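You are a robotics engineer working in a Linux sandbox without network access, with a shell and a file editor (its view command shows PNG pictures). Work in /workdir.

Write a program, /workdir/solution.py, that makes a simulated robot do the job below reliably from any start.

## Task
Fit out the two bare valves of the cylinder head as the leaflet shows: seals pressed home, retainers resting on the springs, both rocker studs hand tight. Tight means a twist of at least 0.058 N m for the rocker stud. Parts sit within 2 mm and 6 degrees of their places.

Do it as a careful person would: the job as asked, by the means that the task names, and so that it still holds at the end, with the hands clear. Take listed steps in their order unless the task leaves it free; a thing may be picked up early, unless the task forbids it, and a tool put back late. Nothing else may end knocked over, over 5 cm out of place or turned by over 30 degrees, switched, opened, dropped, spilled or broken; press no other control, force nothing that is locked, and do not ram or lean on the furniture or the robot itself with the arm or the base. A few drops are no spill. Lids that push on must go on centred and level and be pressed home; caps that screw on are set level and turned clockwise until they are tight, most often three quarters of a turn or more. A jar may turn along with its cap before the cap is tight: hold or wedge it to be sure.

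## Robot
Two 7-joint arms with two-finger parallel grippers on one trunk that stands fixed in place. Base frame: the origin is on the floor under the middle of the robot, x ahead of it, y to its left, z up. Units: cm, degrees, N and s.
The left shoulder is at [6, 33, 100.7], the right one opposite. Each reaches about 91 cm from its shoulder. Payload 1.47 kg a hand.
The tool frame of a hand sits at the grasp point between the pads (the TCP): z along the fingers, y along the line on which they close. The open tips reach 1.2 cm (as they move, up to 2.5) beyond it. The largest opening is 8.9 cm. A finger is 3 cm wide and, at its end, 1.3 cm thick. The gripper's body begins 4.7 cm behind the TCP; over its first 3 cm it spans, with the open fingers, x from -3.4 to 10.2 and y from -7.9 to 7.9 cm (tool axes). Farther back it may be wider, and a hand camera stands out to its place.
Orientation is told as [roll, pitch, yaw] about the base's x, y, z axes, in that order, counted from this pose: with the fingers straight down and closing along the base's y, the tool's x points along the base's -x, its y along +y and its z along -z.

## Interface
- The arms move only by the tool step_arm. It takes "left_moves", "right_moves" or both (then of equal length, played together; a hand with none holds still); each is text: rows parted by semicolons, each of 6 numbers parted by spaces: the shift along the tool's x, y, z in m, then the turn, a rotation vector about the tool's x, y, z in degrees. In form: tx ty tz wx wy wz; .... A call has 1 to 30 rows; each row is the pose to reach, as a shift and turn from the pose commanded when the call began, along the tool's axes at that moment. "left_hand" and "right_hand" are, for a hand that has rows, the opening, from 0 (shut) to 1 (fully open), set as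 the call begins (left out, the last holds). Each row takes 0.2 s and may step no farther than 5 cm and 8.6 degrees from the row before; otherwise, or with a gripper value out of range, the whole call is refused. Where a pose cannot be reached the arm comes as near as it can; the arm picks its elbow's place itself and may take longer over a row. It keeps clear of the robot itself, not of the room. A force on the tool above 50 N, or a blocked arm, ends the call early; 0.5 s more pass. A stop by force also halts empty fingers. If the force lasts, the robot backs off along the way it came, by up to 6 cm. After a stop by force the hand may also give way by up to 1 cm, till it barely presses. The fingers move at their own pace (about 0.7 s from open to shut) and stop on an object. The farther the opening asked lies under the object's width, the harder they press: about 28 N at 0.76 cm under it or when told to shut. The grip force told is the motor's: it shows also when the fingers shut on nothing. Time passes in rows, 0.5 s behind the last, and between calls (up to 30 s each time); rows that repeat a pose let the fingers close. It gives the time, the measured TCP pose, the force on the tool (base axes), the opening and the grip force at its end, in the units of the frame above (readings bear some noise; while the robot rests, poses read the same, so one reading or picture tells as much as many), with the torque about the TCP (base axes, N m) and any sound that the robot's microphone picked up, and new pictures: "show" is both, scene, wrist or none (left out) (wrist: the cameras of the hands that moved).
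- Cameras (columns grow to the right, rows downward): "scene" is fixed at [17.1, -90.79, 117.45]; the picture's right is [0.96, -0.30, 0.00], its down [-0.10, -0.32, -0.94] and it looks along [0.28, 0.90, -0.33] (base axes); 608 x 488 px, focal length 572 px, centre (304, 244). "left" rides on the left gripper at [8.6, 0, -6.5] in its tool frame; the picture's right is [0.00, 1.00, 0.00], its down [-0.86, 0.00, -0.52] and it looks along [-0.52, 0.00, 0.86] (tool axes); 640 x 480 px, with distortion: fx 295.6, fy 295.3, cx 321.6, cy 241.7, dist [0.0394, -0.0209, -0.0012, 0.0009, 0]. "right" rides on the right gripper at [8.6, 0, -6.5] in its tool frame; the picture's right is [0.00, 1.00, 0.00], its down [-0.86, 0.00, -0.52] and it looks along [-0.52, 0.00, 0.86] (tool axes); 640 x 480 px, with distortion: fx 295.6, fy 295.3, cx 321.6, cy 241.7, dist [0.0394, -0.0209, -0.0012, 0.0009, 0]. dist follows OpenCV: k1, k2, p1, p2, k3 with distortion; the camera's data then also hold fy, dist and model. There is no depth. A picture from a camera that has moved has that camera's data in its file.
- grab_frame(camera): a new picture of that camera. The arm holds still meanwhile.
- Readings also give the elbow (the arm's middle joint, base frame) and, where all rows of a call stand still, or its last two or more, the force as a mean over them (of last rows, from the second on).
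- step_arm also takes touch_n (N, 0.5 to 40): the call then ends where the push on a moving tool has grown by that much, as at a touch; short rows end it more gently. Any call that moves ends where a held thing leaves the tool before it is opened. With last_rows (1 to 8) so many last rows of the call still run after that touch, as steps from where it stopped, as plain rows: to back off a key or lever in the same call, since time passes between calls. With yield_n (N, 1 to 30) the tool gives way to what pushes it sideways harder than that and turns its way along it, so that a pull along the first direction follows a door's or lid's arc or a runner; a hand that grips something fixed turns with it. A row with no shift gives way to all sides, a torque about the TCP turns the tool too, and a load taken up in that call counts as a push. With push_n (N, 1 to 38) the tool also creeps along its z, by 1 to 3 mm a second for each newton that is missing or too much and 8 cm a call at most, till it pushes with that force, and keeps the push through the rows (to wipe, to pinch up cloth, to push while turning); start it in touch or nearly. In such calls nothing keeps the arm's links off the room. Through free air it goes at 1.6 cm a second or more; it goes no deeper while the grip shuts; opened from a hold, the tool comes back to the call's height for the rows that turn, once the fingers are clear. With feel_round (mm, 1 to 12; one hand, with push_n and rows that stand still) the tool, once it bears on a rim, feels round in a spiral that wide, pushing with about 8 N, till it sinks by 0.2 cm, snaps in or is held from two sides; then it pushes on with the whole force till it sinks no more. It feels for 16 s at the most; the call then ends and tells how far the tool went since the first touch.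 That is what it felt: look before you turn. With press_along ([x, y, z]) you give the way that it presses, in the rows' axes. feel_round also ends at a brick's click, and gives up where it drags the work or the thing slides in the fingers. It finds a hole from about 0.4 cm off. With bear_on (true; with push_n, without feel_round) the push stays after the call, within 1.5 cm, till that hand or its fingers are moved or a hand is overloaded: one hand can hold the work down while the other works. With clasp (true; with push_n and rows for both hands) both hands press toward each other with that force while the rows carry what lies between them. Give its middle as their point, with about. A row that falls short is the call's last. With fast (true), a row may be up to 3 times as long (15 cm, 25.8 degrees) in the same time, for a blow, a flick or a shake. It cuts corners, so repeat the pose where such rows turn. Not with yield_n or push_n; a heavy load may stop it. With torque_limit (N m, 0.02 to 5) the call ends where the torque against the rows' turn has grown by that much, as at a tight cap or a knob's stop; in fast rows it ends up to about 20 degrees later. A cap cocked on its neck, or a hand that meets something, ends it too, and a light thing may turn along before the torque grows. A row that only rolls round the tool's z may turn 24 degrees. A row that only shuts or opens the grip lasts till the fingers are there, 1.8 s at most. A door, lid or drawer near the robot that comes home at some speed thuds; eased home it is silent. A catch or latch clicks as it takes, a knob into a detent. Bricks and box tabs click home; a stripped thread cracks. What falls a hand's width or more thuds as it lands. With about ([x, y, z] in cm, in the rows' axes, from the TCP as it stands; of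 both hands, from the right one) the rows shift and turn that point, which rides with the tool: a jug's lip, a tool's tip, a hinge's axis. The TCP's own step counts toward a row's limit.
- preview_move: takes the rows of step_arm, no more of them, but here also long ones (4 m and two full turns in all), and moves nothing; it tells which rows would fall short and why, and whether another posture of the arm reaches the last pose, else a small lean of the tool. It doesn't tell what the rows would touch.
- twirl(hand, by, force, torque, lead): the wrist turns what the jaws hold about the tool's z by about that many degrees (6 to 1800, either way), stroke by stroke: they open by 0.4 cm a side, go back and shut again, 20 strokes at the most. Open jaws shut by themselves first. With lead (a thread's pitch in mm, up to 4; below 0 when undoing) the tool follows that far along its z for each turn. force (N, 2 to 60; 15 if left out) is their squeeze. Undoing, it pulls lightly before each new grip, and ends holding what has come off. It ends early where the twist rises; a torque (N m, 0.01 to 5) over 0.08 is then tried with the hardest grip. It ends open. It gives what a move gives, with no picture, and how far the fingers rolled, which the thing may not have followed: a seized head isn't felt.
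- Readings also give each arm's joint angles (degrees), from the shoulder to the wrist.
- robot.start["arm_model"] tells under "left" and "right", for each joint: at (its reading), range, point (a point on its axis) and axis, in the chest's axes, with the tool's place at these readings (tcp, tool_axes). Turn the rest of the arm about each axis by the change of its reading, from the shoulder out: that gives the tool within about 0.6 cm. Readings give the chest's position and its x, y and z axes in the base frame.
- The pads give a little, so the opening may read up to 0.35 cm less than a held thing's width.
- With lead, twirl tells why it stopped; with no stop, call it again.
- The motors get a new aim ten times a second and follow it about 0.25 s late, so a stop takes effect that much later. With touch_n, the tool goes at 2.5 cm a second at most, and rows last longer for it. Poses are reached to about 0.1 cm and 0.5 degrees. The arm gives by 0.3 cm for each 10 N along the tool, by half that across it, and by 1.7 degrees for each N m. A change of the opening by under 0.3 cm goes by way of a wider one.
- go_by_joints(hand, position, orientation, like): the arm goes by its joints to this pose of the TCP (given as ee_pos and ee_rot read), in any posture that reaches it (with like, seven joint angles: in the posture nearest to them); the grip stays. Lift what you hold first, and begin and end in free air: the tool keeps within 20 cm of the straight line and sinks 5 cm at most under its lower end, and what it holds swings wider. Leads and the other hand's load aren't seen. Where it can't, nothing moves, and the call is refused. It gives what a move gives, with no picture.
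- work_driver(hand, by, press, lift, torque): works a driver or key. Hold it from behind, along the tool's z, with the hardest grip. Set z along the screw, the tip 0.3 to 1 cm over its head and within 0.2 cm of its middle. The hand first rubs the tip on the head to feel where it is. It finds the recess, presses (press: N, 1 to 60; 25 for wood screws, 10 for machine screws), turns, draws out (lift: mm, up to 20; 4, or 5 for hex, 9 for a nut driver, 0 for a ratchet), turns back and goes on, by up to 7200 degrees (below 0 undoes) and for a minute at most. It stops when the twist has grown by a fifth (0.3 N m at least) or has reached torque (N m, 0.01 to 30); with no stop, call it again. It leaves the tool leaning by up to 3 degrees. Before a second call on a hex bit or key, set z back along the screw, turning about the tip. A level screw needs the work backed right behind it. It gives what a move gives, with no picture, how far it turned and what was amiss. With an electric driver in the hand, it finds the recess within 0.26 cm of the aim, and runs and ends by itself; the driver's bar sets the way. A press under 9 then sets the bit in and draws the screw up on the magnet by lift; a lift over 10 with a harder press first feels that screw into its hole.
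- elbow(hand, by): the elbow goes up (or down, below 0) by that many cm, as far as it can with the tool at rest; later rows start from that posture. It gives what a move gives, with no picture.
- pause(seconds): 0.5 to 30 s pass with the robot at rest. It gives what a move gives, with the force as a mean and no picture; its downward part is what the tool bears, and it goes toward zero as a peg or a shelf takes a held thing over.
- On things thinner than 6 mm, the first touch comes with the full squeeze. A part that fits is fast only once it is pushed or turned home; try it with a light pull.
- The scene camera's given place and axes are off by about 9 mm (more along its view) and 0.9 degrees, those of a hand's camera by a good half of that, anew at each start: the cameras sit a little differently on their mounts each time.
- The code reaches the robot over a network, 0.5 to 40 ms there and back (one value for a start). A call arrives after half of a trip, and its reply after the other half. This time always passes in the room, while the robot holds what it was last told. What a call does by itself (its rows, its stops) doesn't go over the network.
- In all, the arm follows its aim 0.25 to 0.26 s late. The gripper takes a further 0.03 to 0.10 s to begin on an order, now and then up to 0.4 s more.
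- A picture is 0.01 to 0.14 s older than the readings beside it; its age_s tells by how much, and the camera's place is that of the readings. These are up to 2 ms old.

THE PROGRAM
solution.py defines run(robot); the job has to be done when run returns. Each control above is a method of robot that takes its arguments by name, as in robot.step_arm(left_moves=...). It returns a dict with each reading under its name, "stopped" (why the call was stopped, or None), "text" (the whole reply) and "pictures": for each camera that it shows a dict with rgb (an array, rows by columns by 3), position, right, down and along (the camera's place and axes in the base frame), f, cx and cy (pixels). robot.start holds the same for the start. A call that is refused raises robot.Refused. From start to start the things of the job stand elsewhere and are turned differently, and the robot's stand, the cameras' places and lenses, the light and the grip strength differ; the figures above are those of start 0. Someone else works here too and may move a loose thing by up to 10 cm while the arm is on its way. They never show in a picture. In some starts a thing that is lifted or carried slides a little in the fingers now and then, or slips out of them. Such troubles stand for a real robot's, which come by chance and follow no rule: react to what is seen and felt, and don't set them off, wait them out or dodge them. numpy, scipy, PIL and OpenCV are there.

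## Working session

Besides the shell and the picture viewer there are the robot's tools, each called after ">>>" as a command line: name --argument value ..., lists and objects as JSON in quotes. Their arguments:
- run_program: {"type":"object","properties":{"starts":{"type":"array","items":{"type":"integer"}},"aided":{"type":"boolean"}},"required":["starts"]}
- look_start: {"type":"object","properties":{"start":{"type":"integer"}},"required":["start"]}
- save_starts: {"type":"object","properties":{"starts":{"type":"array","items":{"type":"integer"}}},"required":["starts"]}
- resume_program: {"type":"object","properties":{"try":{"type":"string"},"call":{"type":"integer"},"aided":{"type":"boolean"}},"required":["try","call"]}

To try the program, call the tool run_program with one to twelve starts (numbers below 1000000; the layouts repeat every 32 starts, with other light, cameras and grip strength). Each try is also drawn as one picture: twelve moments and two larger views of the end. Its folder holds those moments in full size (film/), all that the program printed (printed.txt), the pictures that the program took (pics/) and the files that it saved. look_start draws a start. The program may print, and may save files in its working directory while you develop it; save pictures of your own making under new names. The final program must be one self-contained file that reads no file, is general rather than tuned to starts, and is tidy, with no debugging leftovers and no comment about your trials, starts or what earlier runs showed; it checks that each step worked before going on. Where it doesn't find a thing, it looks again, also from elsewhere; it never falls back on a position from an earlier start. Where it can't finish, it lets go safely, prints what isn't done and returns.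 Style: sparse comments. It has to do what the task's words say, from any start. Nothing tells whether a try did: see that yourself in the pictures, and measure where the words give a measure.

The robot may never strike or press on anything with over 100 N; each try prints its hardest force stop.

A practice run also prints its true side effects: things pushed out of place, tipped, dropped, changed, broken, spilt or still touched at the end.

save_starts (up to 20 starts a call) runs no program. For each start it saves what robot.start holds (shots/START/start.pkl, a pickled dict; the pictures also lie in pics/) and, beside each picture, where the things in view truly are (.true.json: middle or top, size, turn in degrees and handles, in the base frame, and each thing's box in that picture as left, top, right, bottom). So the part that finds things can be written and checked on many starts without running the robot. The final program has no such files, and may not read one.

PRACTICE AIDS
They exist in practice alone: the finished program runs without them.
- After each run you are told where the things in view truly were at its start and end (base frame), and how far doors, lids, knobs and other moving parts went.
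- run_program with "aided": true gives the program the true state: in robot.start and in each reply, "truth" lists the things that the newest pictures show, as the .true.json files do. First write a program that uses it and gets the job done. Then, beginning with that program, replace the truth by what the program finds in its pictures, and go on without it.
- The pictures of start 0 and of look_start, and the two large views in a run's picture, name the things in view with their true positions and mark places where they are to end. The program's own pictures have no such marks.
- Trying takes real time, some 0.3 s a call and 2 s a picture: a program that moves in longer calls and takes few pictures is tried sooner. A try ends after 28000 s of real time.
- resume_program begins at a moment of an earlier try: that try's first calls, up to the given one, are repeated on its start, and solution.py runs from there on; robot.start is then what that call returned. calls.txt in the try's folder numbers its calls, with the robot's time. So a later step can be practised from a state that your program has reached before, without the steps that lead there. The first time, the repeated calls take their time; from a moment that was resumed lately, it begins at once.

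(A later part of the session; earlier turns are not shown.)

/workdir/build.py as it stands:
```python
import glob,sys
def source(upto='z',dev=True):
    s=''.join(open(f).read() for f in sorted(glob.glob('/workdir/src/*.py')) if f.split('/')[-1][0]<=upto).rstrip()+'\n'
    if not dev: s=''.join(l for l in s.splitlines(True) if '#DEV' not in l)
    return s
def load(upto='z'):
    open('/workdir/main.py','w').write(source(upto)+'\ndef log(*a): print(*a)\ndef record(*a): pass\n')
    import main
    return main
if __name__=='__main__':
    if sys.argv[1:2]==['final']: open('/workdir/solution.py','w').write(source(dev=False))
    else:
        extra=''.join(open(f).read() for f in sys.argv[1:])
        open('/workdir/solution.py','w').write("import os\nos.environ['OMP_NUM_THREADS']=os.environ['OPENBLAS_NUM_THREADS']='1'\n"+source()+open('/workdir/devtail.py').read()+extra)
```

```bash
cd /workdir && sed -n 300,560p src/g_job.py; cat devtail.py x5.py t4.py
```

```text
        arm.shift(RISE * Z, touch_n=8)

    def insert(self, arm, goal, place):
        """Lines the held part up with its place by sight, then lowers it by touch; if need be, again from another side."""
        hover = Part(goal.shape, np.r_[goal.position[:2], ENTRY[goal.shape].height + 1.1])
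        for attempt in range(3):
            position, axes = hand_pose(arm.held, arm.grip.pose(goal, place.spin)[1], hover)
            self.travel(arm, (position + Z, axes))
            for _ in range(3):
                self.look_at_load(arm, hand_pose(arm.held, axes, hover), attempt > 0)
                if norm(arm.load.position[:2] - goal.position[:2]) < 0.25 and arm.load.lean < 3:
                    break
            arm.settle(*hand_pose(arm.held, axes, Part(goal.shape, hover.position - 0.6 * Z)))
            if self.lower(arm, goal):
                return place
            arm.barred.append(arm.pose)
            arm.shift((hover.position - arm.load.position) * Z)
            place = Planner([arm], self.others(), arm).access(goal, arm.grip, arm, goal.shape.drop) or place
        raise Trouble(f"the {label(goal)} does not go in")

    def lower(self, arm, goal):
        """Brings the held part down past every rim, feeling round where it rests on one."""
        def miss():
            log('  low', np.round(arm.load.position - goal.position, 2), arm.stopped[-90:-45], arm.heard, arm.reply[arm.side + '_force'], truth_near(arm.load, goal))  #DEV
            return arm.load.position - goal.position

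        def press(force, aim=0.0):
            arm.shift(-miss() * [aim, aim, 1] - 0.6 * Z, touch_n=force, pace=1.5)

        shape, slack, arm.heard = goal.shape, ENTRY[goal.shape].slack, ""
        press(3, 0.6)
        if shape is STUD and angle(arm.axes[:, 2], -Z) > 40:
            return miss()[2] < 0.2
        if shape is PLATE:
            for _ in range(6):
                if norm(miss()[:2]) < 0.09:
                    break
                arm.shift(0.3 * Z - 0.6 * miss() * [1, 1, 0])
                press(2)
            return miss()[2] < slack
        for _ in range(3):
            before = miss()[2]
            if before < slack:
                break
            arm.step([arm.pose] * 2, push_n=6, feel_round=3, press_along=list(-Z @ arm.axes))
            if miss()[2] > before - 0.15:
                break
        if shape is SEAL:
            if miss()[2] < slack and "snap" not in arm.heard:
                press(16)
            return "snap" in arm.heard or miss()[2] < 0.15
        if shape is STUD:
            return "two sides" in arm.stopped and miss()[2] < 0.9 and norm(miss()[:2]) < 0.5
        return miss()[2] < max(slack, 0.3)

    def fish_out(self, part):
        """Drags a part out from under the head's overhang, with the fingers laid between the table and the head's face."""
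        (x, y, z), gap = part.middle, np.ptp(part.place(part.shape.faces)[:, 1]) + 1.1
        for tilt, arm in product((30, 34, 38, 45), self.arms) if x > -11 and z < TABLE + 2 and gap < 8.5 else ():
            axes = hand_axes(180, tilt)
            points, back = np.r_[finger_points(gap), BODY] @ axes.T, -axes[:, 2]
            ends = [x + 0.3, y, TABLE + 0.1] - points[points[:, 2].argmin()] * [1, 0, 1] - np.outer(np.arange(0, 6, 0.1), X)
            end = ends[(clearance(ends[:, None] + points).min(1) > 0).argmax()]
            start, drag = end - 0.8 * X, min(x + 11.5, 3) * X
            way = along(np.array([end, end - drag, end - drag + RISE * back]))
            if clearance(way[:, None] + points, self.others(part)).min() < -0.1 or arm.effort(way, axes).max() > 1.5:
                continue
            self.travel(arm, (start + RISE * back, axes), gap=gap, look=True)
            arm.go((start + 0.7 * back, axes), touch_n=3)
            arm.go((start - 0.4 * Z, axes), touch_n=2, pace=0.2)
            log('fish down', np.round(arm.position - end, 2), bool(arm.stopped), tilt, arm.side)  #DEV
            arm.shift(min(ends[0, 0] - start[0], 2.2) * X + 0.03 * Z, touch_n=3, pace=0.2)
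            log('fish in', np.round(arm.position - end, 2), bool(arm.stopped), arm.reply[arm.side + '_force'])  #DEV
            arm.step([arm.pose], gap=0)
            log('fish grip', arm.gap, arm.reply[arm.side + '_force'])  #DEV
            arm.shift(0.12 * Z - drag, touch_n=5, pace=0.5)
            log('fish out', np.round(arm.position - end, 2), arm.gap, arm.stopped[:60], truth_near(part))  #DEV
            arm.step([arm.pose], gap=gap)
            arm.shift(RISE * back, touch_n=8)
            self.unsure = True
            return True
        return False

    def fit_in(self, goal):
        """Does one carry toward the goal, or out of the wanted part's way; tells whether the part is in its place now."""
        if goal in self.fitted:
            return True
        shape = goal.shape
        parts = sorted((part for part in self.loose if part.shape is shape),
                       key=lambda part: (misplacement(part, goal) > 1, part.lean > 35))
        if not parts:
            raise Lost(f"no {shape.name} is in sight")
        choice = self.plan(parts, [Target(goal, shape.drop, 0, True)])
        if not choice and any(self.fish_out(part) for part in parts):
            return False
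        near = sorted((part for part in self.loose if part not in parts), key=lambda part: norm(part.middle - parts[0].middle))
        if not (choice := choice or self.plan([part for part in near if norm(part.middle - parts[0].middle) < 7])):
            raise Lost(f"there is no way to take the {shape.name}")
        part, carry = choice
        arm = carry.arm
        self.pick(part, carry)
        if not carry.target.final:
            self.put_down(arm, carry.target, carry.place)
            return False
        self.release(arm, self.insert(arm, goal, carry.place).gap)
        view = arm.go((np.r_[arm.position[:2], max(arm.position[2] + 5, 11)], arm.axes), look=True)
        if not self.take_stock(goal, [Sight(view)], "snap" in arm.heard):
            raise Lost(f"the {label(goal)} is not in its place")
        return goal in self.fitted

    def clear(self):
        """After a mishap: lifts the hand, and sets what it still holds down on the table."""
        arm = self.active
        if not arm:
            return
        if not arm.held and arm.gap > 0.3:
            arm.step([arm.pose], gap=arm.gap + 0.5)
        arm.shift(Z * np.clip(12 - arm.position[2], 0.1, 7), touch_n=8)
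        if arm.held:
            planner = Planner([arm], self.others(), arm)
            for rest in planner.rests(arm.held.shape):
                if place := planner.access(rest.part, arm.grip, arm, 0.6):
                    return self.put_down(arm, rest, place)
            arm.shift(Z * (TABLE - arm.position[2]), touch_n=3)
            self.release(arm, arm.gap + 1)
            arm.shift(RISE * Z)

    # ------------------------------------------------------------ screwing

    def stroke(self, stud, grips, yaws, gap, sink=0.0):
        """The arm and the grip that can turn the stud farthest at a time, with the first yaw and the span."""
        ways = []
        spins = np.array([about(Z, yaw) for yaw in yaws])
        for grip in grips:
            positions, axes = grip.pose(stud, spins)
            roomy = hand_room(positions - sink * Z, axes, gap, self.others(stud)).min(1) > 0.03
            for arm in self.arms:
                free = roomy & (arm.effort(positions + Z, axes) < 1.3) & (np.abs(arm.twist(positions, axes)) < 120)
                for start, end in np.flatnonzero(np.diff(np.r_[0, free, 0])).reshape(-1, 2):
                    if (span := min(yaws[start] - yaws[end - 1], 165)) > 25:
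                        ways.append((np.log(span) - grip.tilt / 70 + 0.03 * (arm is self.active),
                                     arm, grip, (yaws[start] + yaws[end - 1] + span) / 2, span))
        if not ways:
            raise Trouble(f"the {label(stud)} cannot be turned")
        log('stroke', [(w[1].side, w[2].tilt, int(w[3]), int(w[4])) for w in [max(ways, key=lambda way: way[0])]])  #DEV
        return max(ways, key=lambda way: way[0])[1:]

    def turn_stud(self, arm, stud, degrees, lead=0.0, **options):
        """Turns the hand clockwise about the stud, following the thread's lead."""
        (position, axes), centre = arm.pose, stud.position
        steps = np.linspace(0, degrees, 1 + int(np.ceil(abs(degrees) / (20 if options.get("fast") else 8.3))))[1:]
        arm.step([(centre + about(Z, -a) @ (position - centre) - lead * a / 360 * Z, about(Z, -a) @ axes) for a in steps], **options)
        if arm.stopped:
            raise Trouble(f"the hand was held up at the {label(stud)}: {arm.stopped}")

    def take_hold(self, arm, stud, pose, width):
        arm.go(pose, touch_n=4)
        if norm(arm.position - pose[0]) > 0.5:
            raise Trouble(f"the fingers met something at the {label(stud)}")
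        arm.step([arm.pose], gap=0)
        if abs(arm.gap - width) > 0.35:
            raise Trouble(f"the fingers missed the {label(stud)}")

    def screw_in(self, goal):
        """Runs the stud down by its shank, on which the fingers slip once it is seated."""
        stud, down = self.fitted[goal], Part(STUD, goal.position - THREAD * Z)
        left = stud.position[2] - down.position[2]
        grips = [Grip(STUD, STUD.holds[0], tilt, 0.9, 0) for tilt in TILTS[:9]]
        arm, grip, first, span = self.stroke(stud, grips, np.arange(360, 0, -5), 2.2, left)
        position, axes = grip.pose(stud, about(Z, first))
        self.travel(arm, (position + 3.5 * Z, axes), gap=1.9)
        for turned in np.arange(0, left / LEAD * 360 + 160, span):
            self.take_hold(arm, stud, (position - min(LEAD * turned / 360, left) * Z, axes), grip.width)
            self.turn_stud(arm, stud, span, LEAD)
            arm.step([arm.pose], gap=1.9)
            self.turn_stud(arm, stud, -span, fast=True)
        seen, right = self.inspect(down, [Sight(arm.shift(5 * Z, look=True))])
        if not seen:
            raise Lost(f"the {label(goal)} is not screwed in")
        log('screwed', truth_near(seen, down))  #DEV
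        stud.position[2] = down.position[2] if right else min(seen.position[2], goal.position[2])
        return right

    def twist_on(self, arm, stud, count):
        """The mean torque with which the stud resists the hand, in N m."""
        replies = [arm.reply] + [self.robot.pause(seconds=0.5) for _ in range(count - 1)]
        lever = turn(Z * self.calibration.state[3]) @ (arm.position - stud.position) / 100
        return np.mean([reply[arm.side + "_torque"][2] + np.cross(lever, reply[arm.side + "_force"])[2] for reply in replies])

    def tighten(self, goal):
        """Turns the stud by its hexagon until it holds the twist. Only the fingers' corners fit in beside the plate's riser."""
        stud = self.fitted[goal]
        grips = [Grip(STUD, STUD.holds[2], tilt, 0.28 - tilt / 43, -1.15) for tilt in range(0, 22, 3)]
        arm, grip, first, span = self.stroke(stud, grips, np.arange(194, 146, -2) + 18 * (stud.position[1] < LEFT - 1), 2.1)
        position, axes = grip.pose(stud, about(Z, first))
        self.travel(arm, (position + 5 * Z, axes), gap=2.6, look=True)
        arm.go((position + 1.3 * Z, axes), touch_n=3)
        for back in (0, 0.05, 0.1, 0.15):
            arm.settle(position + 0.9 * Z - back * X, axes)
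            arm.go((position - 0.7 * Z - back * X, axes), touch_n=3, pace=0.2)
            log('hex off', np.round(arm.position - position, 2), bool(arm.stopped), arm.reply[arm.side + '_force'])  #DEV
            if arm.position[2] < position[2]:
                break
        self.take_hold(arm, stud, (arm.position + 0.08 * Z, arm.axes), grip.width)
        tight = False
        for _ in range(round(span / 4.6)):
            self.turn_stud(arm, stud, 4.6)
            log('  hex %.3f' % self.twist_on(arm, stud, 1), arm.gap, arm.heard, arm.reply[arm.side + '_force'], [t['yaw'] for t in arm.reply.get('truth', []) if 'stud' in t['name'] and abs(t['centre'][1] - self.calibration.state[1] - stud.position[1]) < 1])  #DEV
            if tight := self.twist_on(arm, stud, 1) > TIGHT - 0.02 and self.twist_on(arm, stud, 5) > TIGHT:
                break
        arm.step([arm.pose], gap=2.4)
        arm.shift(6 * Z, touch_n=6)
        if not tight:
            self.done.remove(("screw in", goal))
        return tight

    # ------------------------------------------------------------ the order of things

    def work(self):
        """Takes the first step that is open, again and again; after a mishap it looks over the bench anew."""
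        actions, patience = {"fit": self.fit_in, "screw in": self.screw_in, "tighten": self.tighten}, dict.fromkeys(STEPS, 12)
        while steps := [step for step in self.todo if patience[step] > 0 or step[0] != "tighten"]:
            if DEV.get('skip') and patience[steps[0]] < DEV['skip']: log('SKIP', label(steps[0][1])); self.done.add(steps[0]); self.fitted.setdefault(steps[0][1], Part(steps[0][1].shape, steps[0][1].position)); continue  #DEV
            if patience[step := steps[0]] <= 0:
                break
            checkpoint(self)  #DEV
            patience[step] -= 1
            try:
                if self.unsure:
                    self.clear()
                    self.survey()
                elif actions[step[0]](step[1]):
                    self.done.add(step)
                    for arm in self.arms:
                        arm.barred = []
            except Trouble as trouble:
                print(trouble)
                self.unsure = True


def run(robot):
    job = Job(robot)
    try:
        job.locate()
        job.survey()
        job.feel_height()
        job.work()
    except Trouble as trouble:
        print(trouble)
    try:
        job.clear()
        job.park()
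    except Trouble as trouble:
        print(trouble)
    if job.todo:
        print("not done:", ", ".join(f"{verb} the {label(goal)}" for verb, goal in job.todo))

import pickle,time,traceback
cv2.setNumThreads(1)
class Logged:
    def __init__(s,robot):
        s._r=robot;s.start=robot.start;s.Refused=robot.Refused;s.n=0;s.last=robot.start;s.f=open('log.pkl','wb');s.truth={}
    def __getattr__(s,name):
        f=getattr(s._r,name)
        def call(**kw):
            s.n+=1
            o=f(**kw)
            if 't' in o: s.last=o
            pickle.dump((s.n,name,kw,{k:v for k,v in o.items() if k!='pictures'}),s.f);s.f.flush()
            return o
        return call
DEV={}
def log(*a):
    r=DEV['robot']
    if DEV.get('prev')==(r.n,str(a)): return
    DEV['prev']=r.n,str(a)
    with open('dev.txt','a') as f: print('%3d %4.0f'%(r.n,r.last['t']),*a,file=f)
_print=print
def print(*a,**k):
    _print(*a,**k)
    if not k: log('!!',*a)
def flat(p): return p.shape.name,p.position,p.axes
def truth_near(p,goal=None):
    T=DEV['robot'].last.get('truth') or [];cal=DEV['job'].calibration
    c=p.middle if p.shape.round else p.place(np.array([1.1,0,.6]))
    T=[t for t in T if t['name'].endswith(p.shape.name)]
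    if not T: return None
    t=min(T,key=lambda t:norm(cal.to_head(np.array(t['centre']))[0]-c))
    o=DEV.get('origin',cal.state[:3])
    if goal: return 'T %s l%d'%(np.round(np.array(t['centre'])-o-(c-p.position)-goal.position,2),t['tilt'])
    return np.array(t['centre'])-o,t['tilt'],t['yaw'],c
def record(tag,view,prior,others,seen):
    t=truth_near(seen)
    log(tag,seen.shape.name,'h%d s%.2f'%(view.holes,seen.score),'d',np.round(seen.middle-prior.middle,2),'at',np.round(seen.position,2),'l%.1f'%seen.lean,*(['ERR',np.round(t[3]-t[0],2),'l%d'%t[1]] if t else []))
    with open('fits.pkl','ab') as f: pickle.dump((DEV['robot'].n,tag,view.__dict__,flat(prior),[flat(o) for o in others],flat(seen),t),f)
def describe(c):
    g=c.grip;tip=g.position+g.axes[:,2]*tip_reach(g.width)
    a=g.pose(c.part,c.pick.spin);b=g.pose(c.target.part,c.place.spin)
    return '== %s %s %s b%d e%.1f/%.1f c%.1f(%.1f,%.1f,%.1f) t%d gap%.1f way%d %s'%(c.part.shape.name,np.round(c.part.middle,1),c.arm.side,g.tilt,tip[2],tip[0],c.cost,g.cost,c.pick.cost,c.place.cost,angle(a[1][:,2],-Z),c.pick.gap-g.width,len(c.pick.empty),'' if c.target.final else 'REST %s'%np.round(c.target.part.middle))
def record_survey(views,job):
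    with open('surveys.pkl','ab') as f: pickle.dump((DEV['robot'].n,[v.__dict__ for v in views],[flat(p) for p in job.loose],[flat(p) for p in job.fitted.values()],job.calibration.__dict__),f)
def checkpoint(job):
    with open('states.pkl','ab') as f: pickle.dump((DEV['robot'].n,job.calibration.__dict__,[flat(p) for p in job.loose],{GOALS.index(g):flat(p) for g,p in job.fitted.items()},[STEPS.index(s) for s in job.done],job.active and job.active.side,job.surveys,DEV['robot'].start['arm_model'],DEV.get('origin')),f)
def restore(robot,run,n):
    import glob
    S={s.name:s for s in(SHIM,PLATE,SEAT,STUD,SEAL,SPRING,RETAINER)}
    with open(glob.glob('/workdir/runs/'+run+'/states.pkl')[0],'rb') as f:
        while (st:=pickle.load(f))[0]!=n: pass
    robot.start['arm_model']=st[7];job=Job(robot);job.calibration.__dict__.update(st[1])
    if st[8] is not None: DEV['origin']=st[8]
    job.loose=[Part(S[a],b,c) for a,b,c in st[2]];job.fitted={GOALS[k]:Part(S[a],b,c) for k,(a,b,c) in st[3].items()};job.done={STEPS[k] for k in st[4]};job.surveys=st[6]
    for a in job.arms:
        a.note(a.reply)
        if a.side==st[5]: job.active=a
    return job
_run=run;_init=Job.__init__
def init(self,robot): _init(self,robot);DEV['job']=self
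Job.__init__=init
def run(robot):
    DEV['robot']=r=Logged(robot);t0=time.time()
    for t in robot.start.get('truth') or []:
        if 'shim' in t['name'] and robot.start['t']==0: DEV['origin']=np.array([t['centre'][0]+17,t['centre'][1]-26,84.2])
    try: (DEV.get('main') or _run)(r)
    except Exception: print(traceback.format_exc())
    log('end real %.0f cpu %.0f'%(time.time()-t0,time.process_time()))

DEV['skip']=3.5
def flips(robot):
    job=Job(robot);job.locate();job.survey();job.feel_height()
    if any(p.shape is SEAL and p.middle[0]>-9.3 and p.middle[2]<-9 for p in job.loose):
        STEPS[:]=[s for s in STEPS if s[1].shape is SEAL]
        job.work();return job.park()
    for k in (2,10):
        sh=GOALS[k].shape
        for part in [p for p in job.loose if p.shape is sh][:1+(k==2)]:
          try:
            P=Planner(job.arms,job.others(part),job.active)
            T=[Target(resting(sh,*P.spots()[0],lean,h),2.5,(125-lean)/3,False) for h in range(45,360,45) for lean in (108,115,122)]
            carry=P.carry(part,T);log(describe(carry));job.in_reach(part,carry)
            job.pick(part,carry);job.put_down(carry.arm,carry.target.part,carry.place)
          except Trouble as t: print(t);job.clear()
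    job.survey()
    log([(t['name'][-8:],np.round(np.array(t['centre'])-DEV['origin'],1).tolist(),t['tilt']) for t in job.active.reply['truth'] if 'seat' in t['name'] or 'retainer' in t['name']])
    log([(p.shape.name,np.round(p.middle,1).tolist(),round(p.lean)) for p in job.loose if p.shape in(SEAT,RETAINER)])
    for it in range(7):
      try:
        L=[p for p in job.loose if p.shape in (SEAT,RETAINER) and p.lean>110]
        if not L: break
        for p in L:
            if c:=job.plan([p]):
                job.pick(*c);job.put_down(c[1].arm,c[1].target.part,c[1].place)
                v=job.active.shift(3*Z,look=True);log('TIPPED',[(t['name'][-8:],np.round(np.array(t['centre'])-DEV['origin'],1).tolist(),t['tilt']) for t in job.active.reply['truth'] if p.shape.name in t['name']])
            else: log('no plan',p.shape.name,np.round(p.middle,1))
      except Trouble as t: print(t);job.clear()
      job.survey()
      log([(p.shape.name,np.round(p.middle,1).tolist(),round(p.lean)) for p in job.loose if p.shape in(SEAT,RETAINER)])
    job.park()
DEV['main']=flips
import build;build.load()
from main import *
import sys,time,pickle
SV=pickle.load(open('surveys.pkl','rb'))
SHP=dict(shim=SHIM,seal=SEAL,seat=SEAT,plate=PLATE,spring=SPRING,stud=STUD,retainer=RETAINER)
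only=[a for a in sys.argv[1:] if a in SHP]
for cal,W,T,s in [SV[int(k)] for k in sys.argv[1:] if k.isdigit()]:
    S=Search([Sight(v) for v in W]);taken=[];out=[];t0=time.time()
    for k,sh in SHP.items():
        n=1 if k in('shim','plate') else 2
        F=S.find(sh,n,taken)
        for p in F[:n]:
            c=p.middle if sh.round else p.place(np.array([1.1,0,.6]))
            t=min([t for t in T if t[0]==k],key=lambda t:norm(t[1]-c));e=c-t[1]
            if norm(e)>.2 or abs(p.lean-t[2])>4 or t[2]>40 or p.score<sh.sure+.06: out.append('%s[%.2f e%s l%d/%d h%d/%d]'%(k,p.score,np.round(e,2),p.lean,t[2],np.degrees(np.arctan2(p.axes[1,2],p.axes[0,2])),t[3]))
        if len(F)<n: out.append('MISSING '+k)
        taken+=[p for p in F[:n] if p.score>sh.sure]
    print(s,'%.0fs'%(time.time()-t0),*out)
    pickle.dump([(p.shape.name,p.position,p.axes) for p in taken],open(f'v/det{s}.pkl','wb'))
```

```bash
cd /workdir && sed -i 's/job.put_down(carry.arm,carry.target.part,carry.place)/job.put_down(carry.arm,carry.target,carry.place)/; s/job.put_down(c\[1\].arm,c\[1\].target.part,c\[1\].place)/job.put_down(c[1].arm,c[1].target,c[1].place)/' x5.py && python3 -c "
import pickle
SV=pickle.load(open('surveys.pkl','rb')) if False else None
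" ; cat build.py dv.sh sm.sh; (time python3 t4.py 0 1 2 3 4 5 6 7) 2>&1 | cut -c1-400
```

```text
import glob,sys
def source(upto='z',dev=True):
    s=''.join(open(f).read() for f in sorted(glob.glob('/workdir/src/*.py')) if f.split('/')[-1][0]<=upto).rstrip()+'\n'
    if not dev: s=''.join(l for l in s.splitlines(True) if '#DEV' not in l)
    return s
def load(upto='z'):
    open('/workdir/main.py','w').write(source(upto)+'\ndef log(*a): print(*a)\ndef record(*a): pass\n')
    import main
    return main
if __name__=='__main__':
    if sys.argv[1:2]==['final']: open('/workdir/solution.py','w').write(source(dev=False))
    else:
        extra=''.join(open(f).read() for f in sys.argv[1:])
        open('/workdir/solution.py','w').write("import os\nos.environ['OMP_NUM_THREADS']=os.environ['OPENBLAS_NUM_THREADS']='1'\n"+source()+open('/workdir/devtail.py').read()+extra)
#!/bin/bash
# dv.sh run [grep -v pattern]
for d in /workdir/runs/$1; do echo "#### $d"; sed -e 's/as was asked; the commanded pose now lies on/T/; s/ank and bears again, or is held from two side/SANK/; s/\[ */[/g; s/  */ /g; s/ \]/]/g; s/\b0\././g' $d/dev.txt | grep -v -E "${2:-ZZZZ}" | cut -c1-170; done
#!/bin/bash
# short summary of runs
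./dv.sh "$1" | grep -E "^####|!!|SLID|SKIP|unwind|REST|end real|Error${2:+|$2}" | cut -c1-150
0 11s stud[0.67 e[ 0.1  -0.01  0.03] l96/96 h178/89]
5 10s seat[1.04 e[ 0.03  0.06 -0.13] l5/0 h-129/90] spring[0.65 e[-0.14 -0.05  0.05] l90/90 h3/93] retainer[0.53 e[-0.04  0.   -0.05] l9/0 h-25/90]
11 8s stud[0.67 e[ 0.11 -0.07  0.03] l96/96 h-177/103]
12 9s stud[0.75 e[-0.07 -0.06  0.07] l95/96 h-1/89]
13 11s stud[0.80 e[-0.08  0.01  0.03] l95/96 h2/103]
15 13s seal[1.00 e[-0.   -0.06  0.03] l61/62 h0/-66]
16 12s
23 12s seal[0.92 e[ 0.03 -0.04 -0.03] l89/90 h0/-89] stud[0.73 e[ 0.05 -0.02  0.03] l95/96 h-179/79]

real	1m40.582s
user	1m33.352s
sys	0m3.143s
```

```bash
cd /workdir && python3 build.py && python3 -c "import solution"
```

```text
(no output)
```

>>> run_program --starts '[122,129,138,152]' --aided true

```text
start 122: the program ran to its end; ended at 1023 s after 504 calls; force stops 0; side effects: none; picture: runs/027_start122/film.png
truly, at the start (base frame, cm): brass spring seat middle [43.5, 7.2, 76.0], turned 90.0 degrees; black valve spring middle [36.9, -1.2, 75.5], turned 101.0 degrees; silver spring retainer middle [43.6, -17.2, 75.4], turned 87.0 degrees; brass spring seat middle [43.6, 0.0, 75.7], turned 87.0 degrees; black valve spring middle [50.1, 14.4, 75.5], turned 3.0 degrees; silver spring retainer middle [43.5, -23.5, 75.8], turned 90.0 degrees; red spring shim middle [43.5, 12.0, 75.7], turned 90.0 degrees; black guide plate middle [44.3, -37.2, 76.4], turned -90.0 degrees; blue stem seal middle [38.8, -10.7, 73.7], turned -82.0 degrees; rocker stud middle [35.3, -28.5, 75.9], turned 157.0 degrees; blue stem seal middle [52.6, -11.9, 73.9], turned -69.0 degrees; rocker stud middle [48.2, -13.4, 75.9], turned 92.0 degrees
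truly, at the end (base frame, cm): brass spring seat middle [60.5, -10.7, 84.6], turned 111.0 degrees; black valve spring middle [60.5, -6.1, 87.1], turned 11.0 degrees; silver spring retainer middle [60.6, -6.1, 89.5], turned -22.0 degrees; brass spring seat middle [60.4, -6.0, 84.7], turned 100.0 degrees; black valve spring middle [60.6, -10.7, 86.9], turned -18.0 degrees; silver spring retainer middle [60.5, -10.7, 89.4], turned 121.0 degrees; black guide plate middle [66.2, -8.4, 87.0], turned -90.0 degrees; blue stem seal middle [60.5, -6.0, 86.0], turned -120.0 degrees; rocker stud middle [65.1, -10.8, 88.2], turned -144.0 degrees; blue stem seal middle [60.5, -10.8, 86.0], turned -64.0 degrees; rocker stud middle [65.1, -6.0, 88.2], turned 125.0 degrees; black cover nut middle [57.5, -73.4, 82.7], turned -90.0 degrees; black cover nut middle [55.8, -82.3, 82.7], turned -90.0 degrees; gold pump cover middle [57.5, -77.9, 81.4], turned -90.0 degrees; blue gear housing middle [57.5, -77.9, 79.2], turned -90.0 degrees; black cover nut middle [59.3, -82.3, 82.7], turned -90.0 degrees
truly, parts that move: white mailer front wall turns from 90 (shut) to 0 (open) degrees: 0 at the start, 0 to 0 on the way, 0 at the end; white mailer left outer wall turns from 90 (shut) to 0 (open) degrees: -0 at the start, -0 to -0 on the way, -0 at the end; white mailer right front ear turns from 90 (shut) to 0 (open) degrees: -0 at the start, -0 to -0 on the way, -0 at the end; white mailer right inner wall turns from 90 (shut) to 0 (open) degrees: -0 at the start, -0 to -0 on the way, -0 at the end; white mailer left wall top turns from 90 (shut) to 0 (open) degrees: -0 at the start, -0 to -0 on the way, -0 at the end; white mailer left inner wall turns from 90 (shut) to 0 (open) degrees: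 -0 at the start, -0 to -0 on the way, -0 at the end; white mailer left front ear turns from 90 (shut) to 0 (open) degrees: -0 at the start, -0 to -0 on the way, -0 at the end
the stud slipped from the fingers
the spring slipped from the fingers

start 129: the program ran to its end; ended at 802 s after 426 calls; force stops 0; side effects: none; picture: runs/027_start129/film.png
truly, at the start (base frame, cm): brass spring seat middle [33.5, 27.2, 76.0], turned 90.0 degrees; black valve spring middle [24.8, -6.5, 75.5], turned -36.0 degrees; silver spring retainer middle [33.5, 1.1, 75.8], turned 90.0 degrees; brass spring seat middle [33.5, 22.6, 76.0], turned 90.0 degrees; black valve spring middle [40.6, 33.7, 75.5], turned 78.0 degrees; silver spring retainer middle [33.6, -9.9, 75.1], turned 99.0 degrees; red spring shim middle [33.5, 32.0, 75.7], turned 90.0 degrees; black guide plate middle [34.3, -17.2, 76.4], turned -90.0 degrees; blue stem seal middle [39.0, -1.9, 73.7], turned 42.0 degrees; rocker stud middle [37.4, 17.7, 75.9], turned -65.0 degrees; blue stem seal middle [26.8, -13.8, 73.7], turned -54.0 degrees; rocker stud middle [39.2, -17.2, 75.9], turned 2.0 degrees; valve gear leaflet middle [77.7, 5.8, 98.3], turned -89.0 degrees; white mailer right inner wall middle [37.5, 61.6, 73.1], turned to -0.0 degrees (shut 90.0, open 0.0)
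truly, at the end (base frame, cm): brass spring seat middle [50.5, 9.2, 84.6], turned 121.0 degrees; black valve spring middle [50.5, 9.2, 86.9], turned 134.0 degrees; silver spring retainer middle [50.5, 13.9, 89.5], turned 120.0 degrees; black valve spring middle [50.6, 14.0, 87.1], turned -71.0 degrees; silver spring retainer middle [50.5, 9.2, 89.4], turned 79.0 degrees; black guide plate middle [56.3, 11.6, 87.0], turned -90.0 degrees; blue stem seal middle [50.5, 14.0, 86.0], turned -18.0 degrees; rocker stud middle [55.1, 14.0, 88.2], turned -2.0 degrees; blue stem seal middle [50.5, 9.2, 86.0], turned 8.0 degrees; rocker stud middle [55.1, 9.2, 88.2], turned 120.0 degrees; black cover nut middle [45.8, -62.3, 82.7], turned -90.0 degrees; black cover nut middle [49.3, -62.3, 82.7], turned -90.0 degrees; gold pump cover middle [47.5, -57.9, 81.4], turned -90.0 degrees; black cover nut middle [47.5, -53.4, 82.7], turned -90.0 degrees; white mailer right outer wall middle [37.5, 68.5, 73.1], turned to -0.0 degrees (shut 90.0, open 0.0); white mailer right wall top middle [37.5, 65.0, 73.1], turned to -0.0 degrees (shut 90.0, open 0.0)
truly, parts that move: white mailer right inner wall turns from 90 (shut) to 0 (open) degrees: -0 at the start, -0 to -0 on the way, -0 at the end; white mailer right outer wall turns from 90 (shut) to 0 (open) degrees: -0 at the start, -0 to -0 on the way, -0 at the end; white mailer right wall top turns from 90 (shut) to 0 (open) degrees: -0 at the start, -0 to -0 on the way, -0 at the end; white mailer right back ear turns from 90 (shut) to 0 (open) degrees: 0 at the start, 0 to 0 on the way, 0 at the end
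the fingers met something on their way to the stud

start 138: the program ran to its end; ended at 1120 s after 630 calls; force stops 0; side effects: none; picture: runs/027_start138/film.png
truly, at the start (base frame, cm): brass spring seat middle [53.5, 7.2, 76.0], turned 90.0 degrees; black valve spring middle [46.9, -24.0, 75.5], turned -159.0 degrees; silver spring retainer middle [53.5, -18.9, 75.8], turned 90.0 degrees; brass spring seat middle [53.5, 2.6, 76.0], turned 90.0 degrees; black valve spring middle [44.4, -16.1, 75.5], turned 104.0 degrees; silver spring retainer middle [53.1, -25.4, 75.1], turned 92.0 degrees; red spring shim middle [53.5, 12.0, 75.7], turned 90.0 degrees; black guide plate middle [54.3, -37.2, 76.4], turned -90.0 degrees; blue stem seal middle [46.2, 14.9, 73.7], turned -176.0 degrees; rocker stud middle [48.6, -32.9, 75.9], turned -103.0 degrees; blue stem seal middle [57.7, -23.7, 73.7], turned 171.0 degrees; rocker stud middle [59.0, -16.8, 75.9], turned -18.0 degrees
truly, at the end (base frame, cm): brass spring seat middle [70.5, -10.7, 84.6], turned 86.0 degrees; black valve spring middle [70.6, -5.9, 87.1], turned -168.0 degrees; silver spring retainer middle [70.5, -10.7, 89.4], turned 80.0 degrees; brass spring seat middle [70.5, -6.0, 84.7], turned 24.0 degrees; black valve spring middle [70.5, -10.7, 86.9], turned -73.0 degrees; silver spring retainer middle [70.6, -6.0, 89.5], turned 75.0 degrees; black guide plate middle [76.2, -8.5, 87.0], turned -90.0 degrees; blue stem seal middle [70.5, -6.0, 86.0], turned 144.0 degrees; rocker stud middle [75.1, -6.0, 88.2], turned 30.0 degrees; blue stem seal middle [70.5, -10.8, 86.0], turned 171.0 degrees; rocker stud middle [75.1, -10.8, 88.2], turned 46.0 degrees; gold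 pump cover middle [67.5, -78.0, 81.4], turned -90.0 degrees; blue gear housing middle [67.5, -78.0, 79.2], turned -90.0 degrees; yellow nut driver middle [74.5, -62.0, 80.4], turned -90.0 degrees
truly, parts that move: white mailer front wall turns from 90 (shut) to 0 (open) degrees: 0 at the start, 0 to 0 on the way, 0 at the end; white mailer right front ear turns from 90 (shut) to 0 (open) degrees: -0 at the start, -0 to -0 on the way, -0 at the end; white mailer right outer wall turns from 90 (shut) to 0 (open) degrees: -0 at the start, -0 to -0 on the way, -0 at the end; white mailer right inner wall turns from 90 (shut) to 0 (open) degrees: -0 at the start, -0 to -0 on the way, -0 at the end; white mailer right wall top turns from 90 (shut) to 0 (open) degrees: -0 at the start, -0 to -0 on the way, -0 at the end
the fingers missed the seat
the seat slipped from the fingers

start 152: the program ran to its end; ended at 1098 s after 534 calls; force stops 1, the hardest at 50 N; side effects: none; picture: runs/027_start152/film.png
truly, at the start (base frame, cm): brass spring seat middle [43.5, 27.2, 76.0], turned 90.0 degrees; black valve spring middle [38.1, 16.2, 75.5], turned -119.0 degrees; silver spring retainer middle [43.5, 1.1, 75.8], turned 90.0 degrees; brass spring seat middle [43.5, 22.6, 76.0], turned 90.0 degrees; black valve spring middle [38.1, -10.3, 75.5], turned -51.0 degrees; silver spring retainer middle [43.9, -9.1, 75.1], turned 83.0 degrees; red spring shim middle [43.5, 32.0, 75.7], turned 90.0 degrees; black guide plate middle [44.4, -17.8, 76.4], turned -92.0 degrees; blue stem seal middle [38.4, 9.6, 73.7], turned -136.0 degrees; rocker stud middle [40.7, -24.1, 75.9], turned -101.0 degrees; blue stem seal middle [51.4, -2.6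, 73.7], turned -118.0 degrees; rocker stud middle [47.3, 15.3, 75.9], turned -50.0 degrees
truly, at the end (base frame, cm): brass spring seat middle [60.5, 9.2, 84.6], turned 60.0 degrees; black valve spring middle [60.5, 13.9, 87.1], turned -99.0 degrees; silver spring retainer middle [60.5, 13.9, 89.5], turned 118.0 degrees; brass spring seat middle [60.5, 13.9, 84.7], turned 61.0 degrees; black valve spring middle [60.5, 9.2, 86.9], turned 127.0 degrees; silver spring retainer middle [60.5, 9.2, 89.4], turned 55.0 degrees; red spring shim middle [60.5, 14.0, 84.3], turned 111.0 degrees; black guide plate middle [66.3, 11.6, 87.0], turned -90.0 degrees; blue stem seal middle [60.5, 9.2, 86.0], turned -106.0 degrees; rocker stud middle [65.1, 14.0, 88.2], turned 21.0 degrees; blue stem seal middle [60.5, 14.0, 86.0], turned -118.0 degrees; rocker stud middle [65.1, 9.2, 88.2], turned 10.0 degrees; black cover nut middle [55.7, -62.3, 82.7], turned -90.0 degrees; black cover nut middle [59.2, -62.3, 82.7], turned -90.0 degrees; white mailer right front ear middle [39.3, 69.7, 73.1], turned to -0.0 degrees (shut 90.0, open 0.0); gold pump cover middle [57.5, -58.0, 81.4], turned -90.0 degrees
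truly, parts that move: white mailer right front ear turns from 90 (shut) to 0 (open) degrees: -0 at the start, -0 to -0 on the way, -0 at the end; white mailer right outer wall turns from 90 (shut) to 0 (open) degrees: -0 at the start, -0 to -0 on the way, -0 at the end; white mailer right wall top turns from 90 (shut) to 0 (open) degrees: -0 at the start, -0 to -0 on the way, -0 at the end; white mailer right inner wall turns from 90 (shut) to 0 (open) degrees: -0 at the start, -0 to -0 on the way, -0 at the end; white mailer front wall turns from 90 (shut) to 0 (open) degrees: 0 at the start, 0 to 0 on the way, 0 at the end
the guide plate slipped from the fingers
the seal is not where it was
the right arm was held up: stopped in row 1 (right hand): the force on the tool passed its limit at 50 N (the readings are from after the stop); the commanded pose is now the measured one
the spring slipped from the fingers
```

```bash
cd /workdir; ./dv.sh '027_*' 'held|  low|pick off|^ *[0-9]+ +[0-9]+ (pick|grip|placed) ' | cut -c1-160 | grep -v "  hex" | head -170
```

```text
#### /workdir/runs/027_start122
 19 47 survey [4, 4, 16, 16, 4, 3, 4, 2, 17, 12, 3, 1] [60.39 -13.95 84.15] shim1.40 seal1.02 seal0.87 seat1.14 seat1.11 late0.96 ring0.93 ring0.89 stud0.85 stu
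 24 67 felt True 84.2 84.15
 25 69 plan == shim [-17. 25.9 -8.5] left b0 e-.4/.0 c1.1(.0,.3,.8) t0 gap1.3 way2 
 36 84 low [.04 .04 5.71] [.4, .8, -.3] T [.1 .04 5.74] l3
 38 89 low [-.01 -.03 .41] T [-1.0, -.2, .8] T [-. .04 .44] l3
 40 91 plan == guide plate [-16.9 -23.2 -8.2] right b6 e0.6/1.6 c1.0(.1,.3,.3) t6 gap1.3 way2 
 51 114 low [-.05 -.05 .76] [-.3, -.3, -.3] T [. -.09 .9] l0
 53 116 low [-.03 -.11 -.09] T [-.7, .0, 1.1] T [. -.09 -.] l0
 54 117 low [.03 .01 .22] [-.2, -.2, -1.3] T [. .11 .3] l0
 56 118 low [-.01 -.01 -.08] T [.8, .6, .5] T [. .01 -.] l0
 58 121 plan == seat [-16.9 14. -8.5] right b0 e0.3/.0 c2.1(1.1,.3,.7) t12 gap1.3 way2 
 67 136 low [-.08 .05 5.53] [.3, .5, -.2] T [-.1 .14 5.56] l2
 69 140 low [.03 .06 -.09] T [.1, .1, .0] T [-. .04 -.04] l0
 71 142 plan == seat [-17. 21.1 -8.1] right b0 e0.3/.0 c2.0(1.1,.2,.7) t4 gap1.3 way2 
 81 159 low [.03 -.08 5.65] [.4, .7, .2] T [. -.02 5.51] l0
 84 164 low [-.03 .02 .08] T [-.1, -.2, .6] T [-. -.01 .01] l0
 86 166 plan == stud [-25.2 -14.5 -8.3] right b0 e4.5/.0 c0.9(.0,.7,.1) t0 gap1.3 way2 
 94 179 !! the stud slipped from the fingers
113 222 survey [4, 2, 10, 14, 4, 3, 2, 2, 12, 10, 1, 1] [60.4 -13.94 84.16] seal1.01 seal0.89 ring0.97 ring0.89 stud0.81 stud0.76 iner0.56 iner0.50
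113 222 plan == stud [-12.4 .6 -8.3] right b0 e4.5/.0 c0.9(.0,.5,.1) t0 gap1.3 way2 
127 257 low [-.13 -.01 .82] [-.5, .3, -.3] T [-.12 .05 .83] l1
129 259 low [.02 -.06 .06] T [.3, .5, .7] T [-. .04 .03] l0
130 265 low [.01 .04 .03] SANK [.9, 1.2, .7] T [.03 .06 .03] l0
132 267 plan == stud [-25.2 -14.8 -8.3] right b0 e4.5/.0 c0.8(.0,.7,.0) t0 gap1.3 way2 
143 284 low [.03 -.05 .92] [.4, .0, .3] T [.01 -. .83] l0
145 286 low [-.04 .05 .01] T [-.9, 1.2, .5] T [.01 -. .03] l0
146 293 low [-.09 .08 -.02] SANK [.7, .9, 1.0] T [-.01 .01 .03] l0
148 295 stroke [('right', 0, 285, 165)]
220 437 screwed T [.01 .11 .03] l0
220 437 stroke [('right', 0, 285, 165)]
292 576 screwed T [-.03 .04 .03] l0
292 576 stroke [('right', 9, 182, 34)]
298 586 hex off [-.06 -.03 -.29] True [-.1, -.1, .6]
301 589 hex .223 1.89 [-2.7, -.7, .2] [126.0]
307 596 stroke [('right', 9, 212, 34)]
312 605 hex off [-.02 .04 -.42] True [.2, -1.2, 1.3]
315 607 hex .092 1.94 [.9, -.4, .4] [-135.0]
320 612 hex .137 1.94 [.6, -.3, 1.9] [-139.0]
325 617 hex .276 1.94 [1.4, -1.3, 2.7] [-143.0]
331 624 plan == seal [-21.7 3.3 -10.4] right b0 e0.1/.0 c2.0(.6,.8,.6) t0 gap1.3 way2 
342 640 low [-.11 .18 4.57] [.4, -.1, -.6] T [-. .15 4.71] l1
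345 644 low [-.06 .1 -.06] T snap [-1.0, .0, -.1] T [-. .05 .01] l0
354 694 fish down [-.84 -.01 -.08] True 30 left
356 698 fish in [.59 -.15 -.04] True [-.8, .0, -.5]
357 699 fish grip 1.7 [-2.5, 1.3, 2.3]
359 702 fish out [-2.18 -.18 .26] 1.59 (array([-10.4, 2.1, -10.3]), 87, -80.0, array([-7.95553772, 2.13613374, -10.21078546]))
376 745 survey [4, 4, 12, 15, 5, 8, 3, 6, 11, 14, 5, 8] [60.41 -13.96 84.16] seal0.81 ring0.94 ring0.93 iner0.54 iner0.53
376 745 plan == seal [-10.4 1.9 -10.3] left b122 e1.2/.0 c13.5(.9,2.1,.6) t32 gap1.3 way5 REST [-24. 4. -10.]
387 792 SLID 1.00 [-.29 -.04 -.78] 96
388 794 put down [.09 .08 -.52] T [.2 .1 .33] l89
390 797 plan == seal [-23.9 4.1 -10.3] left b-45 e0.2/-.2 c8.1(2.7,2.8,2.3) t45 gap1.3 way2 
404 844 low [-.04 -.08 4.68] [-.7, -.6, -1.1] T [-.1 -.12 4.61] l3
406 846 low [.06 -.04 3.19] T [.0, 1.9, -.3] T [-. -.02 3.11] l3
407 853 low [.11 .02 .03] SANK snap [-.1, 1.1, 1.4] T [.01 -.02 .01] l0
409 855 plan == spring [-23.6 12.8 -8.7] right b0 e3.4/.0 c0.6(.0,.0,.3) t0 gap1.3 way2 
424 881 low [-.06 .02 5.32] [.2, -.5, -.7] T [-.02 .05 5.34] l0
426 885 low [.02 .02 -.02] T [-.7, -.5, -1.0] T [-.01 -.05 .04] l0
428 887 plan == spring [-10.4 28.4 -8.7] right b0 e3.4/.0 c0.4(.0,.1,.3) t0 gap1.3 way2 
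436 902 !! the spring slipped from the fingers
453 937 survey [6, 6, 16, 15, 5, 6, 7, 3, 15, 9, 5, 2] [60.41 -13.96 84.15] ring0.80 iner0.50 iner0.49
453 937 plan == spring [-12. 17.5 -8.7] right b6 e3.8/-.1 c1.3(.1,.6,.3) t6 gap1.3 way2 
466 969 low [.06 .06 5.63] [-.1, .0, -.1] T [.1 .09 5.69] l179
468 974 low [.08 .09 -.06] T [.0, -.5, .4] T [.12 .09 -.01] l180
470 976 plan == retainer [-16.9 -3.2 -8.8] right b6 e0.4/-.0 c1.1(.1,.8,.3) t19 gap1.3 way2 
482 993 low [-.03 -.01 .93] [.6, .2, .7] T [-. -.05 1.01] l1
484 995 low [.03 -.03 .04] T [1.1, 1.5, -.5] T [.1 -.05 .11] l1
486 997 plan == retainer [-17. -9.5 -8.5] right b0 e0.4/.0 c0.6(.0,.3,.3) t9 gap1.3 way2 
497 1013 low [-.09 .03 1.07] [.0, -.4, .2] T [. -.01 1.26] l8
499 1015 low [-.03 .03 .09] T [.2, -.1, .7] T [.1 .09 .26] l8
504 1022 end real 1314 cpu 163
#### /workdir/runs/027_start129
 18 44 survey [4, 3, 15, 14, 2, 1, 2, 2, 13, 16, 2, 3] [50.44 6.02 84.26] shim1.27 seal1.09 seal1.06 seat1.22 seat1.04 late0.89 ring0.94 ring0.89 stud0.81 stud0
 22 66 felt True 84.28 84.26
 23 66 plan == shim [-17. 26. -8.5] right b6 e-.4/-.1 c1.5(.1,.3,.8) t5 gap1.3 way2 
 35 94 low [-.02 -. 5.76] [-.1, .5, .5] T [. -.06 5.74] l2
 37 98 low [-.05 -.08 .42] T [.1, -.6, .6] T [. -.06 .54] l2
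 39 100 plan == guide plate [-16.9 -23.2 -8.2] left b6 e0.6/1.6 c1.0(.1,.4,.3) t6 gap1.3 way2 
 52 128 low [.03 -.03 .83] [.0, .0, -.2] T [.1 -.09 .9] l0
 54 130 low [.06 .05 -.02] T [-.7, .0, -1.0] T [.1 .01 -.] l0
 56 132 plan == seat [-17. 16.6 -8.2] right b0 e0.3/.0 c2.3(1.1,.2,.7) t0 gap1.3 way2 
 69 158 SLID 1.19 [.04 -.62 -.54] 3
 72 161 low [.05 -.03 5.59] [-.1, -1.4, -.2] T [-. .05 5.66] l2
 74 165 low [.05 -.03 -.09] T [.1, -.7, .3] T [-. .05 -.04] l1
 76 167 plan == seat [-17. 21.2 -8.2] right b0 e0.3/.0 c2.0(1.1,.2,.7) t0 gap1.3 way2 
 86 187 low [-.01 -.02 5.63] [-.5, -.1, -.8] T [. .08 5.71] l1
 88 191 low [.02 -.04 -.04] T [-.4, .1, .4] T [. -.02 .01] l0
 90 193 plan == stud [-13.1 11.7 -8.3] left b0 e4.5/.0 c0.6(.0,.3,.0) t0 gap1.3 way2 
104 216 low [-.05 .05 .79] [.0, .0, -.5] T [. .05 .83] l0
106 219 low [-.05 -.01 .] T [.5, -.5, -.8] T [. .05 .03] l0
107 224 low [.01 .02 .06] SANK [-.3, .5, .8] T [-. .04 .03] l0
109 226 plan == stud [-11.3 -23.2 -8.3] left b0 e4.5/.0 c1.1(.0,1.1,.0) t0 gap1.3 way2 
114 236 !! the fingers met something on their way to the stud
134 279 survey [2, 2, 9, 10, 1, 1, 1, 3, 14, 9, 3, 3] [50.45 6.04 84.24] seal1.08 seal1.07 ring0.96 ring0.90 stud0.79 iner0.53 iner0.49
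134 279 plan == stud [-11.2 -23.2 -8.3] right b0 e4.5/.5 c0.8(.2,.6,.0) t0 gap1.3 way2 
144 306 low [.12 -.04 .76] [.4, .4, -1.0] T [.11 .08 .83] l1
146 308 low [-. -.01 .03] T [-.9, .3, 1.4] T [.01 -.02 .03] l0
147 312 low [.02 .05 .01] SANK [.7, 1.2, .1] T [.03 .01 .03] l0
149 314 stroke [('right', 0, 305, 165)]
221 453 screwed T [-.04 .07 .03] l0
221 453 stroke [('right', 0, 305, 165)]
293 593 screwed T [-.07 -.01 .03] l0
293 593 stroke [('right', 9, 182, 34)]
298 604 hex off [-.01 .01 -.33] True [-.1, -1.1, .9]
301 606 hex .181 1.74 [-2.7, -3.2, 1.6] [-1.0]
307 614 stroke [('right', 9, 212, 34)]
311 621 hex off [.07 .13 -.46] False [.5, -.7, 2.4]
314 623 hex .077 2.0 [.5, -1.9, 2.9] [121.0]
319 628 hex .116 2.0 [.9, -2.5, 4.6] [120.0]
324 633 hex .143 1.97 [.3, -.9, 4.5] [120.0]
330 641 plan == seal [-11.5 -7.9 -10.4] right b0 e0.1/-1.0 c3.3(1.0,1.9,.4) t0 gap1.3 way2 
340 663 low [.07 -.08 4.66] [.0, .3, .7] T [-.01 -.06 4.61] l1
342 667 low [-. -.01 -.03] T snap [.2, .0, .1] T [-. .04 .01] l0
344 669 plan == seal [-23.7 -19.8 -10.4] left b0 e0.1/.0 c2.2(.6,.7,.6) t0 gap1.3 way2 
357 696 low [.04 -.06 4.67] [.2, -1.1, .4] T [.1 -.01 4.71] l1
359 698 low [.02 -.07 3.05] T [.0, .3, -.8] T [-. -.01 3.11] l1
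360 702 low [-.08 -.07 -.15] SANK snap [.6, -.3, .1] T [-. -.01 .01] l0
362 704 plan == spring [-9.9 27.7 -8.7] left b0 e3.4/.0 c0.5(.0,.4,.1) t0 gap1.3 way2 
371 722 low [.01 .11 5.45] [.6, .7, -.6] T [.01 .15 5.44] l1
373 725 low [.06 .01 .02] T [-.3, .1, .3] T [.01 .05 .04] l0
375 727 plan == spring [-25.7 -12.5 -8.7] left b0 e3.4/.0 c0.4(.0,.0,.3) t0 gap1.3 way2 
388 748 low [-.07 -.02 5.62] [-.5, -.1, -1.0] T [-. .09 5.69] l1
390 752 low [.05 -.02 -.01] T [-1.1, .4, -1.8] T [.1 .09 -.01] l0
392 754 plan == retainer [-17. -4.9 -8.4] left b0 e0.4/.0 c0.4(.0,.1,.3) t0 gap1.3 way2 
404 772 low [.08 .09 .95] [.3, -.2, .0] T [.1 .04 1.01] l2
406 775 low [.06 .02 .01] T [-.3, -1.0, -.3] T [.1 -.06 .11] l2
408 777 plan == retainer [-16.9 -15.9 -9.1] left b0 e0.4/.0 c0.7(.0,.4,.3) t0 gap1.3 way2 
418 792 low [.03 -.05 1.21] [.0, .2, -.3] T [. -.12 1.16] l2
420 794 low [.01 -.03 .09] T [-.8, .6, .4] T [. -.12 .16] l2
426 802 end real 989 cpu 65
#### /workdir/runs/027_start138
 22 48 survey [3, 4, 16, 15, 4, 2, 4, 3, 16, 13, 3, 1] [70.5 -14. 84.14] shim1.41 seal1.03 seal0.99 seat1.22 seat1.16 late0.90 ring0.95 ring0.93 stud0.86 stud0.
 27 67 felt True 84.21 84.14
 28 68 plan == shim [-17. 26. -8.5] right b6 e-.4/-.1 c2.0(.1,.3,1.3) t5 gap1.3 way2 
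 43 98 low [.03 -.05 5.78] [-.8, .7, -.6] T [. .05 5.84] l2
 45 102 low [-.02 -.08 .47] T [.3, -.3, .5] T [-.1 .05 .54] l2
 47 104 plan == guide plate [-16.9 -23.2 -8.2] right b18 e0.9/2.6 c1.7(.7,.2,.9) t18 gap1.3 way2 
 57 121 SLID .85 [.1 -.01 -.19] 2
 59 123 low [.04 .08 .85] [-.2, .0, .1] T [.1 .02 .9] l1
 61 125 low [.03 -.06 -.04] T [.0, .5, .1] T [-. -.08 .] l0
 63 127 plan == seat [-17. 16.6 -8.2] right b6 e-.1/-.0 c3.5(2.0,.2,1.3) t5 gap1.3 way2 
 71 146 !! the fingers missed the seat
 91 187 survey [2, 5, 14, 12, 2, 3, 1, 2, 9, 10, 2, 2] [70.5 -14. 84.18] seal1.05 seal1.02 seat1.23 seat1.23 ring1.00 ring0.91 stud0.81 stud0.79 iner0.47 iner0.
 91 187 plan == seat [-16.9 16.6 -8.2] right b6 e-.1/-.0 c3.8(2.0,.2,1.3) t5 gap1.3 way2 
105 233 low [-.08 .09 5.52] [.2, .4, .5] T [. .14 5.56] l3
108 238 low [-.07 .04 .19] T [1.3, -2.6, .7] T [. .04 .26] l3
110 240 plan == seat [-17. 21.2 -8.2] right b0 e0.3/.5 c2.4(1.3,.2,.9) t0 gap1.3 way2 
119 256 !! the seat slipped from the fingers
137 297 survey [7, 4, 12, 12, 6, 2, 7, 4, 15, 12, 3, 4] [70.49 -14. 84.18] seal1.03 seal1.02 seat0.96 ring1.01 ring0.94 stud0.92 stud0.83 iner0.53 iner0.50
137 297 plan == seat [-12.8 19.7 -10.] left b52 e1.5/-1.1 c10.1(4.3,1.1,1.7) t20 gap1.3 way2 REST [-24. 8. -11.]
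149 336 put down [-.03 .02 -.14] T [. -. .01] l0
151 340 plan == seat [-24. 8. -10.8] right b0 e0.3/.5 c3.0(1.3,.5,.9) t0 gap1.3 way2 
152 348 unwind left [99.0, 2.5, -146.4, 105.8, 1.3, 76.3, 48.7]
153 352 -> [102.5, 2.3, -149.8, 105.4, 1.1, 76.5, 49.0] 
165 370 low [-.04 .1 5.66] [-.5, .6, -.9] T [-. .09 5.71] l0
168 375 low [-.07 .03 .7] T [1.3, -.6, .2] T [-.1 -.02 .71] l0
169 381 low [.06 .04 -.02] SANK [-.8, -.9, 2.0] T [-.01 -.01 .01] l0
171 383 plan == stud [-22. -18.9 -8.2] right b18 e4.5/-.2 c0.8(.3,.2,.3) t17 gap1.3 way2 
182 401 low [.04 -.13 .78] [-.3, .6, -.3] T [-.02 -.08 .73] l1
184 403 low [.03 -.09 .06] T [.8, -1.6, 1.3] T [. .02 .03] l0
185 409 low [.13 .02 .07] SANK [2.0, -.1, -.2] T [.05 .06 .03] l0
187 411 plan == stud [-11.5 -2.8 -8.3] right b18 e4.5/-.2 c1.5(.3,.9,.3) t17 gap1.3 way2 
197 426 low [-.01 .1 .89] [-.3, .1, -.3] T [-.01 .09 .93] l1
199 428 low [.06 .09 -.02] T [-.3, -.4, .6] T [-. -.01 .03] l0
200 445 low [.09 .01 -.01] [7.2, 1.4, 1.9] T [. -.01 .03] l0
203 449 SLID .82 [.16 .05 .07] 1
204 450 low [.08 -.06 .86] [-1.0, -.2, .1] T [.02 -.11 .83] l2
206 452 low [.06 .04 .08] T [.5, .9, 1.3] T [.02 -.01 .03] l0
207 458 low [.08 .02 .14] SANK [.0, .2, .9] T [.02 -.01 .03] l0
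209 460 stroke [('right', 25, 265, 125)]
```

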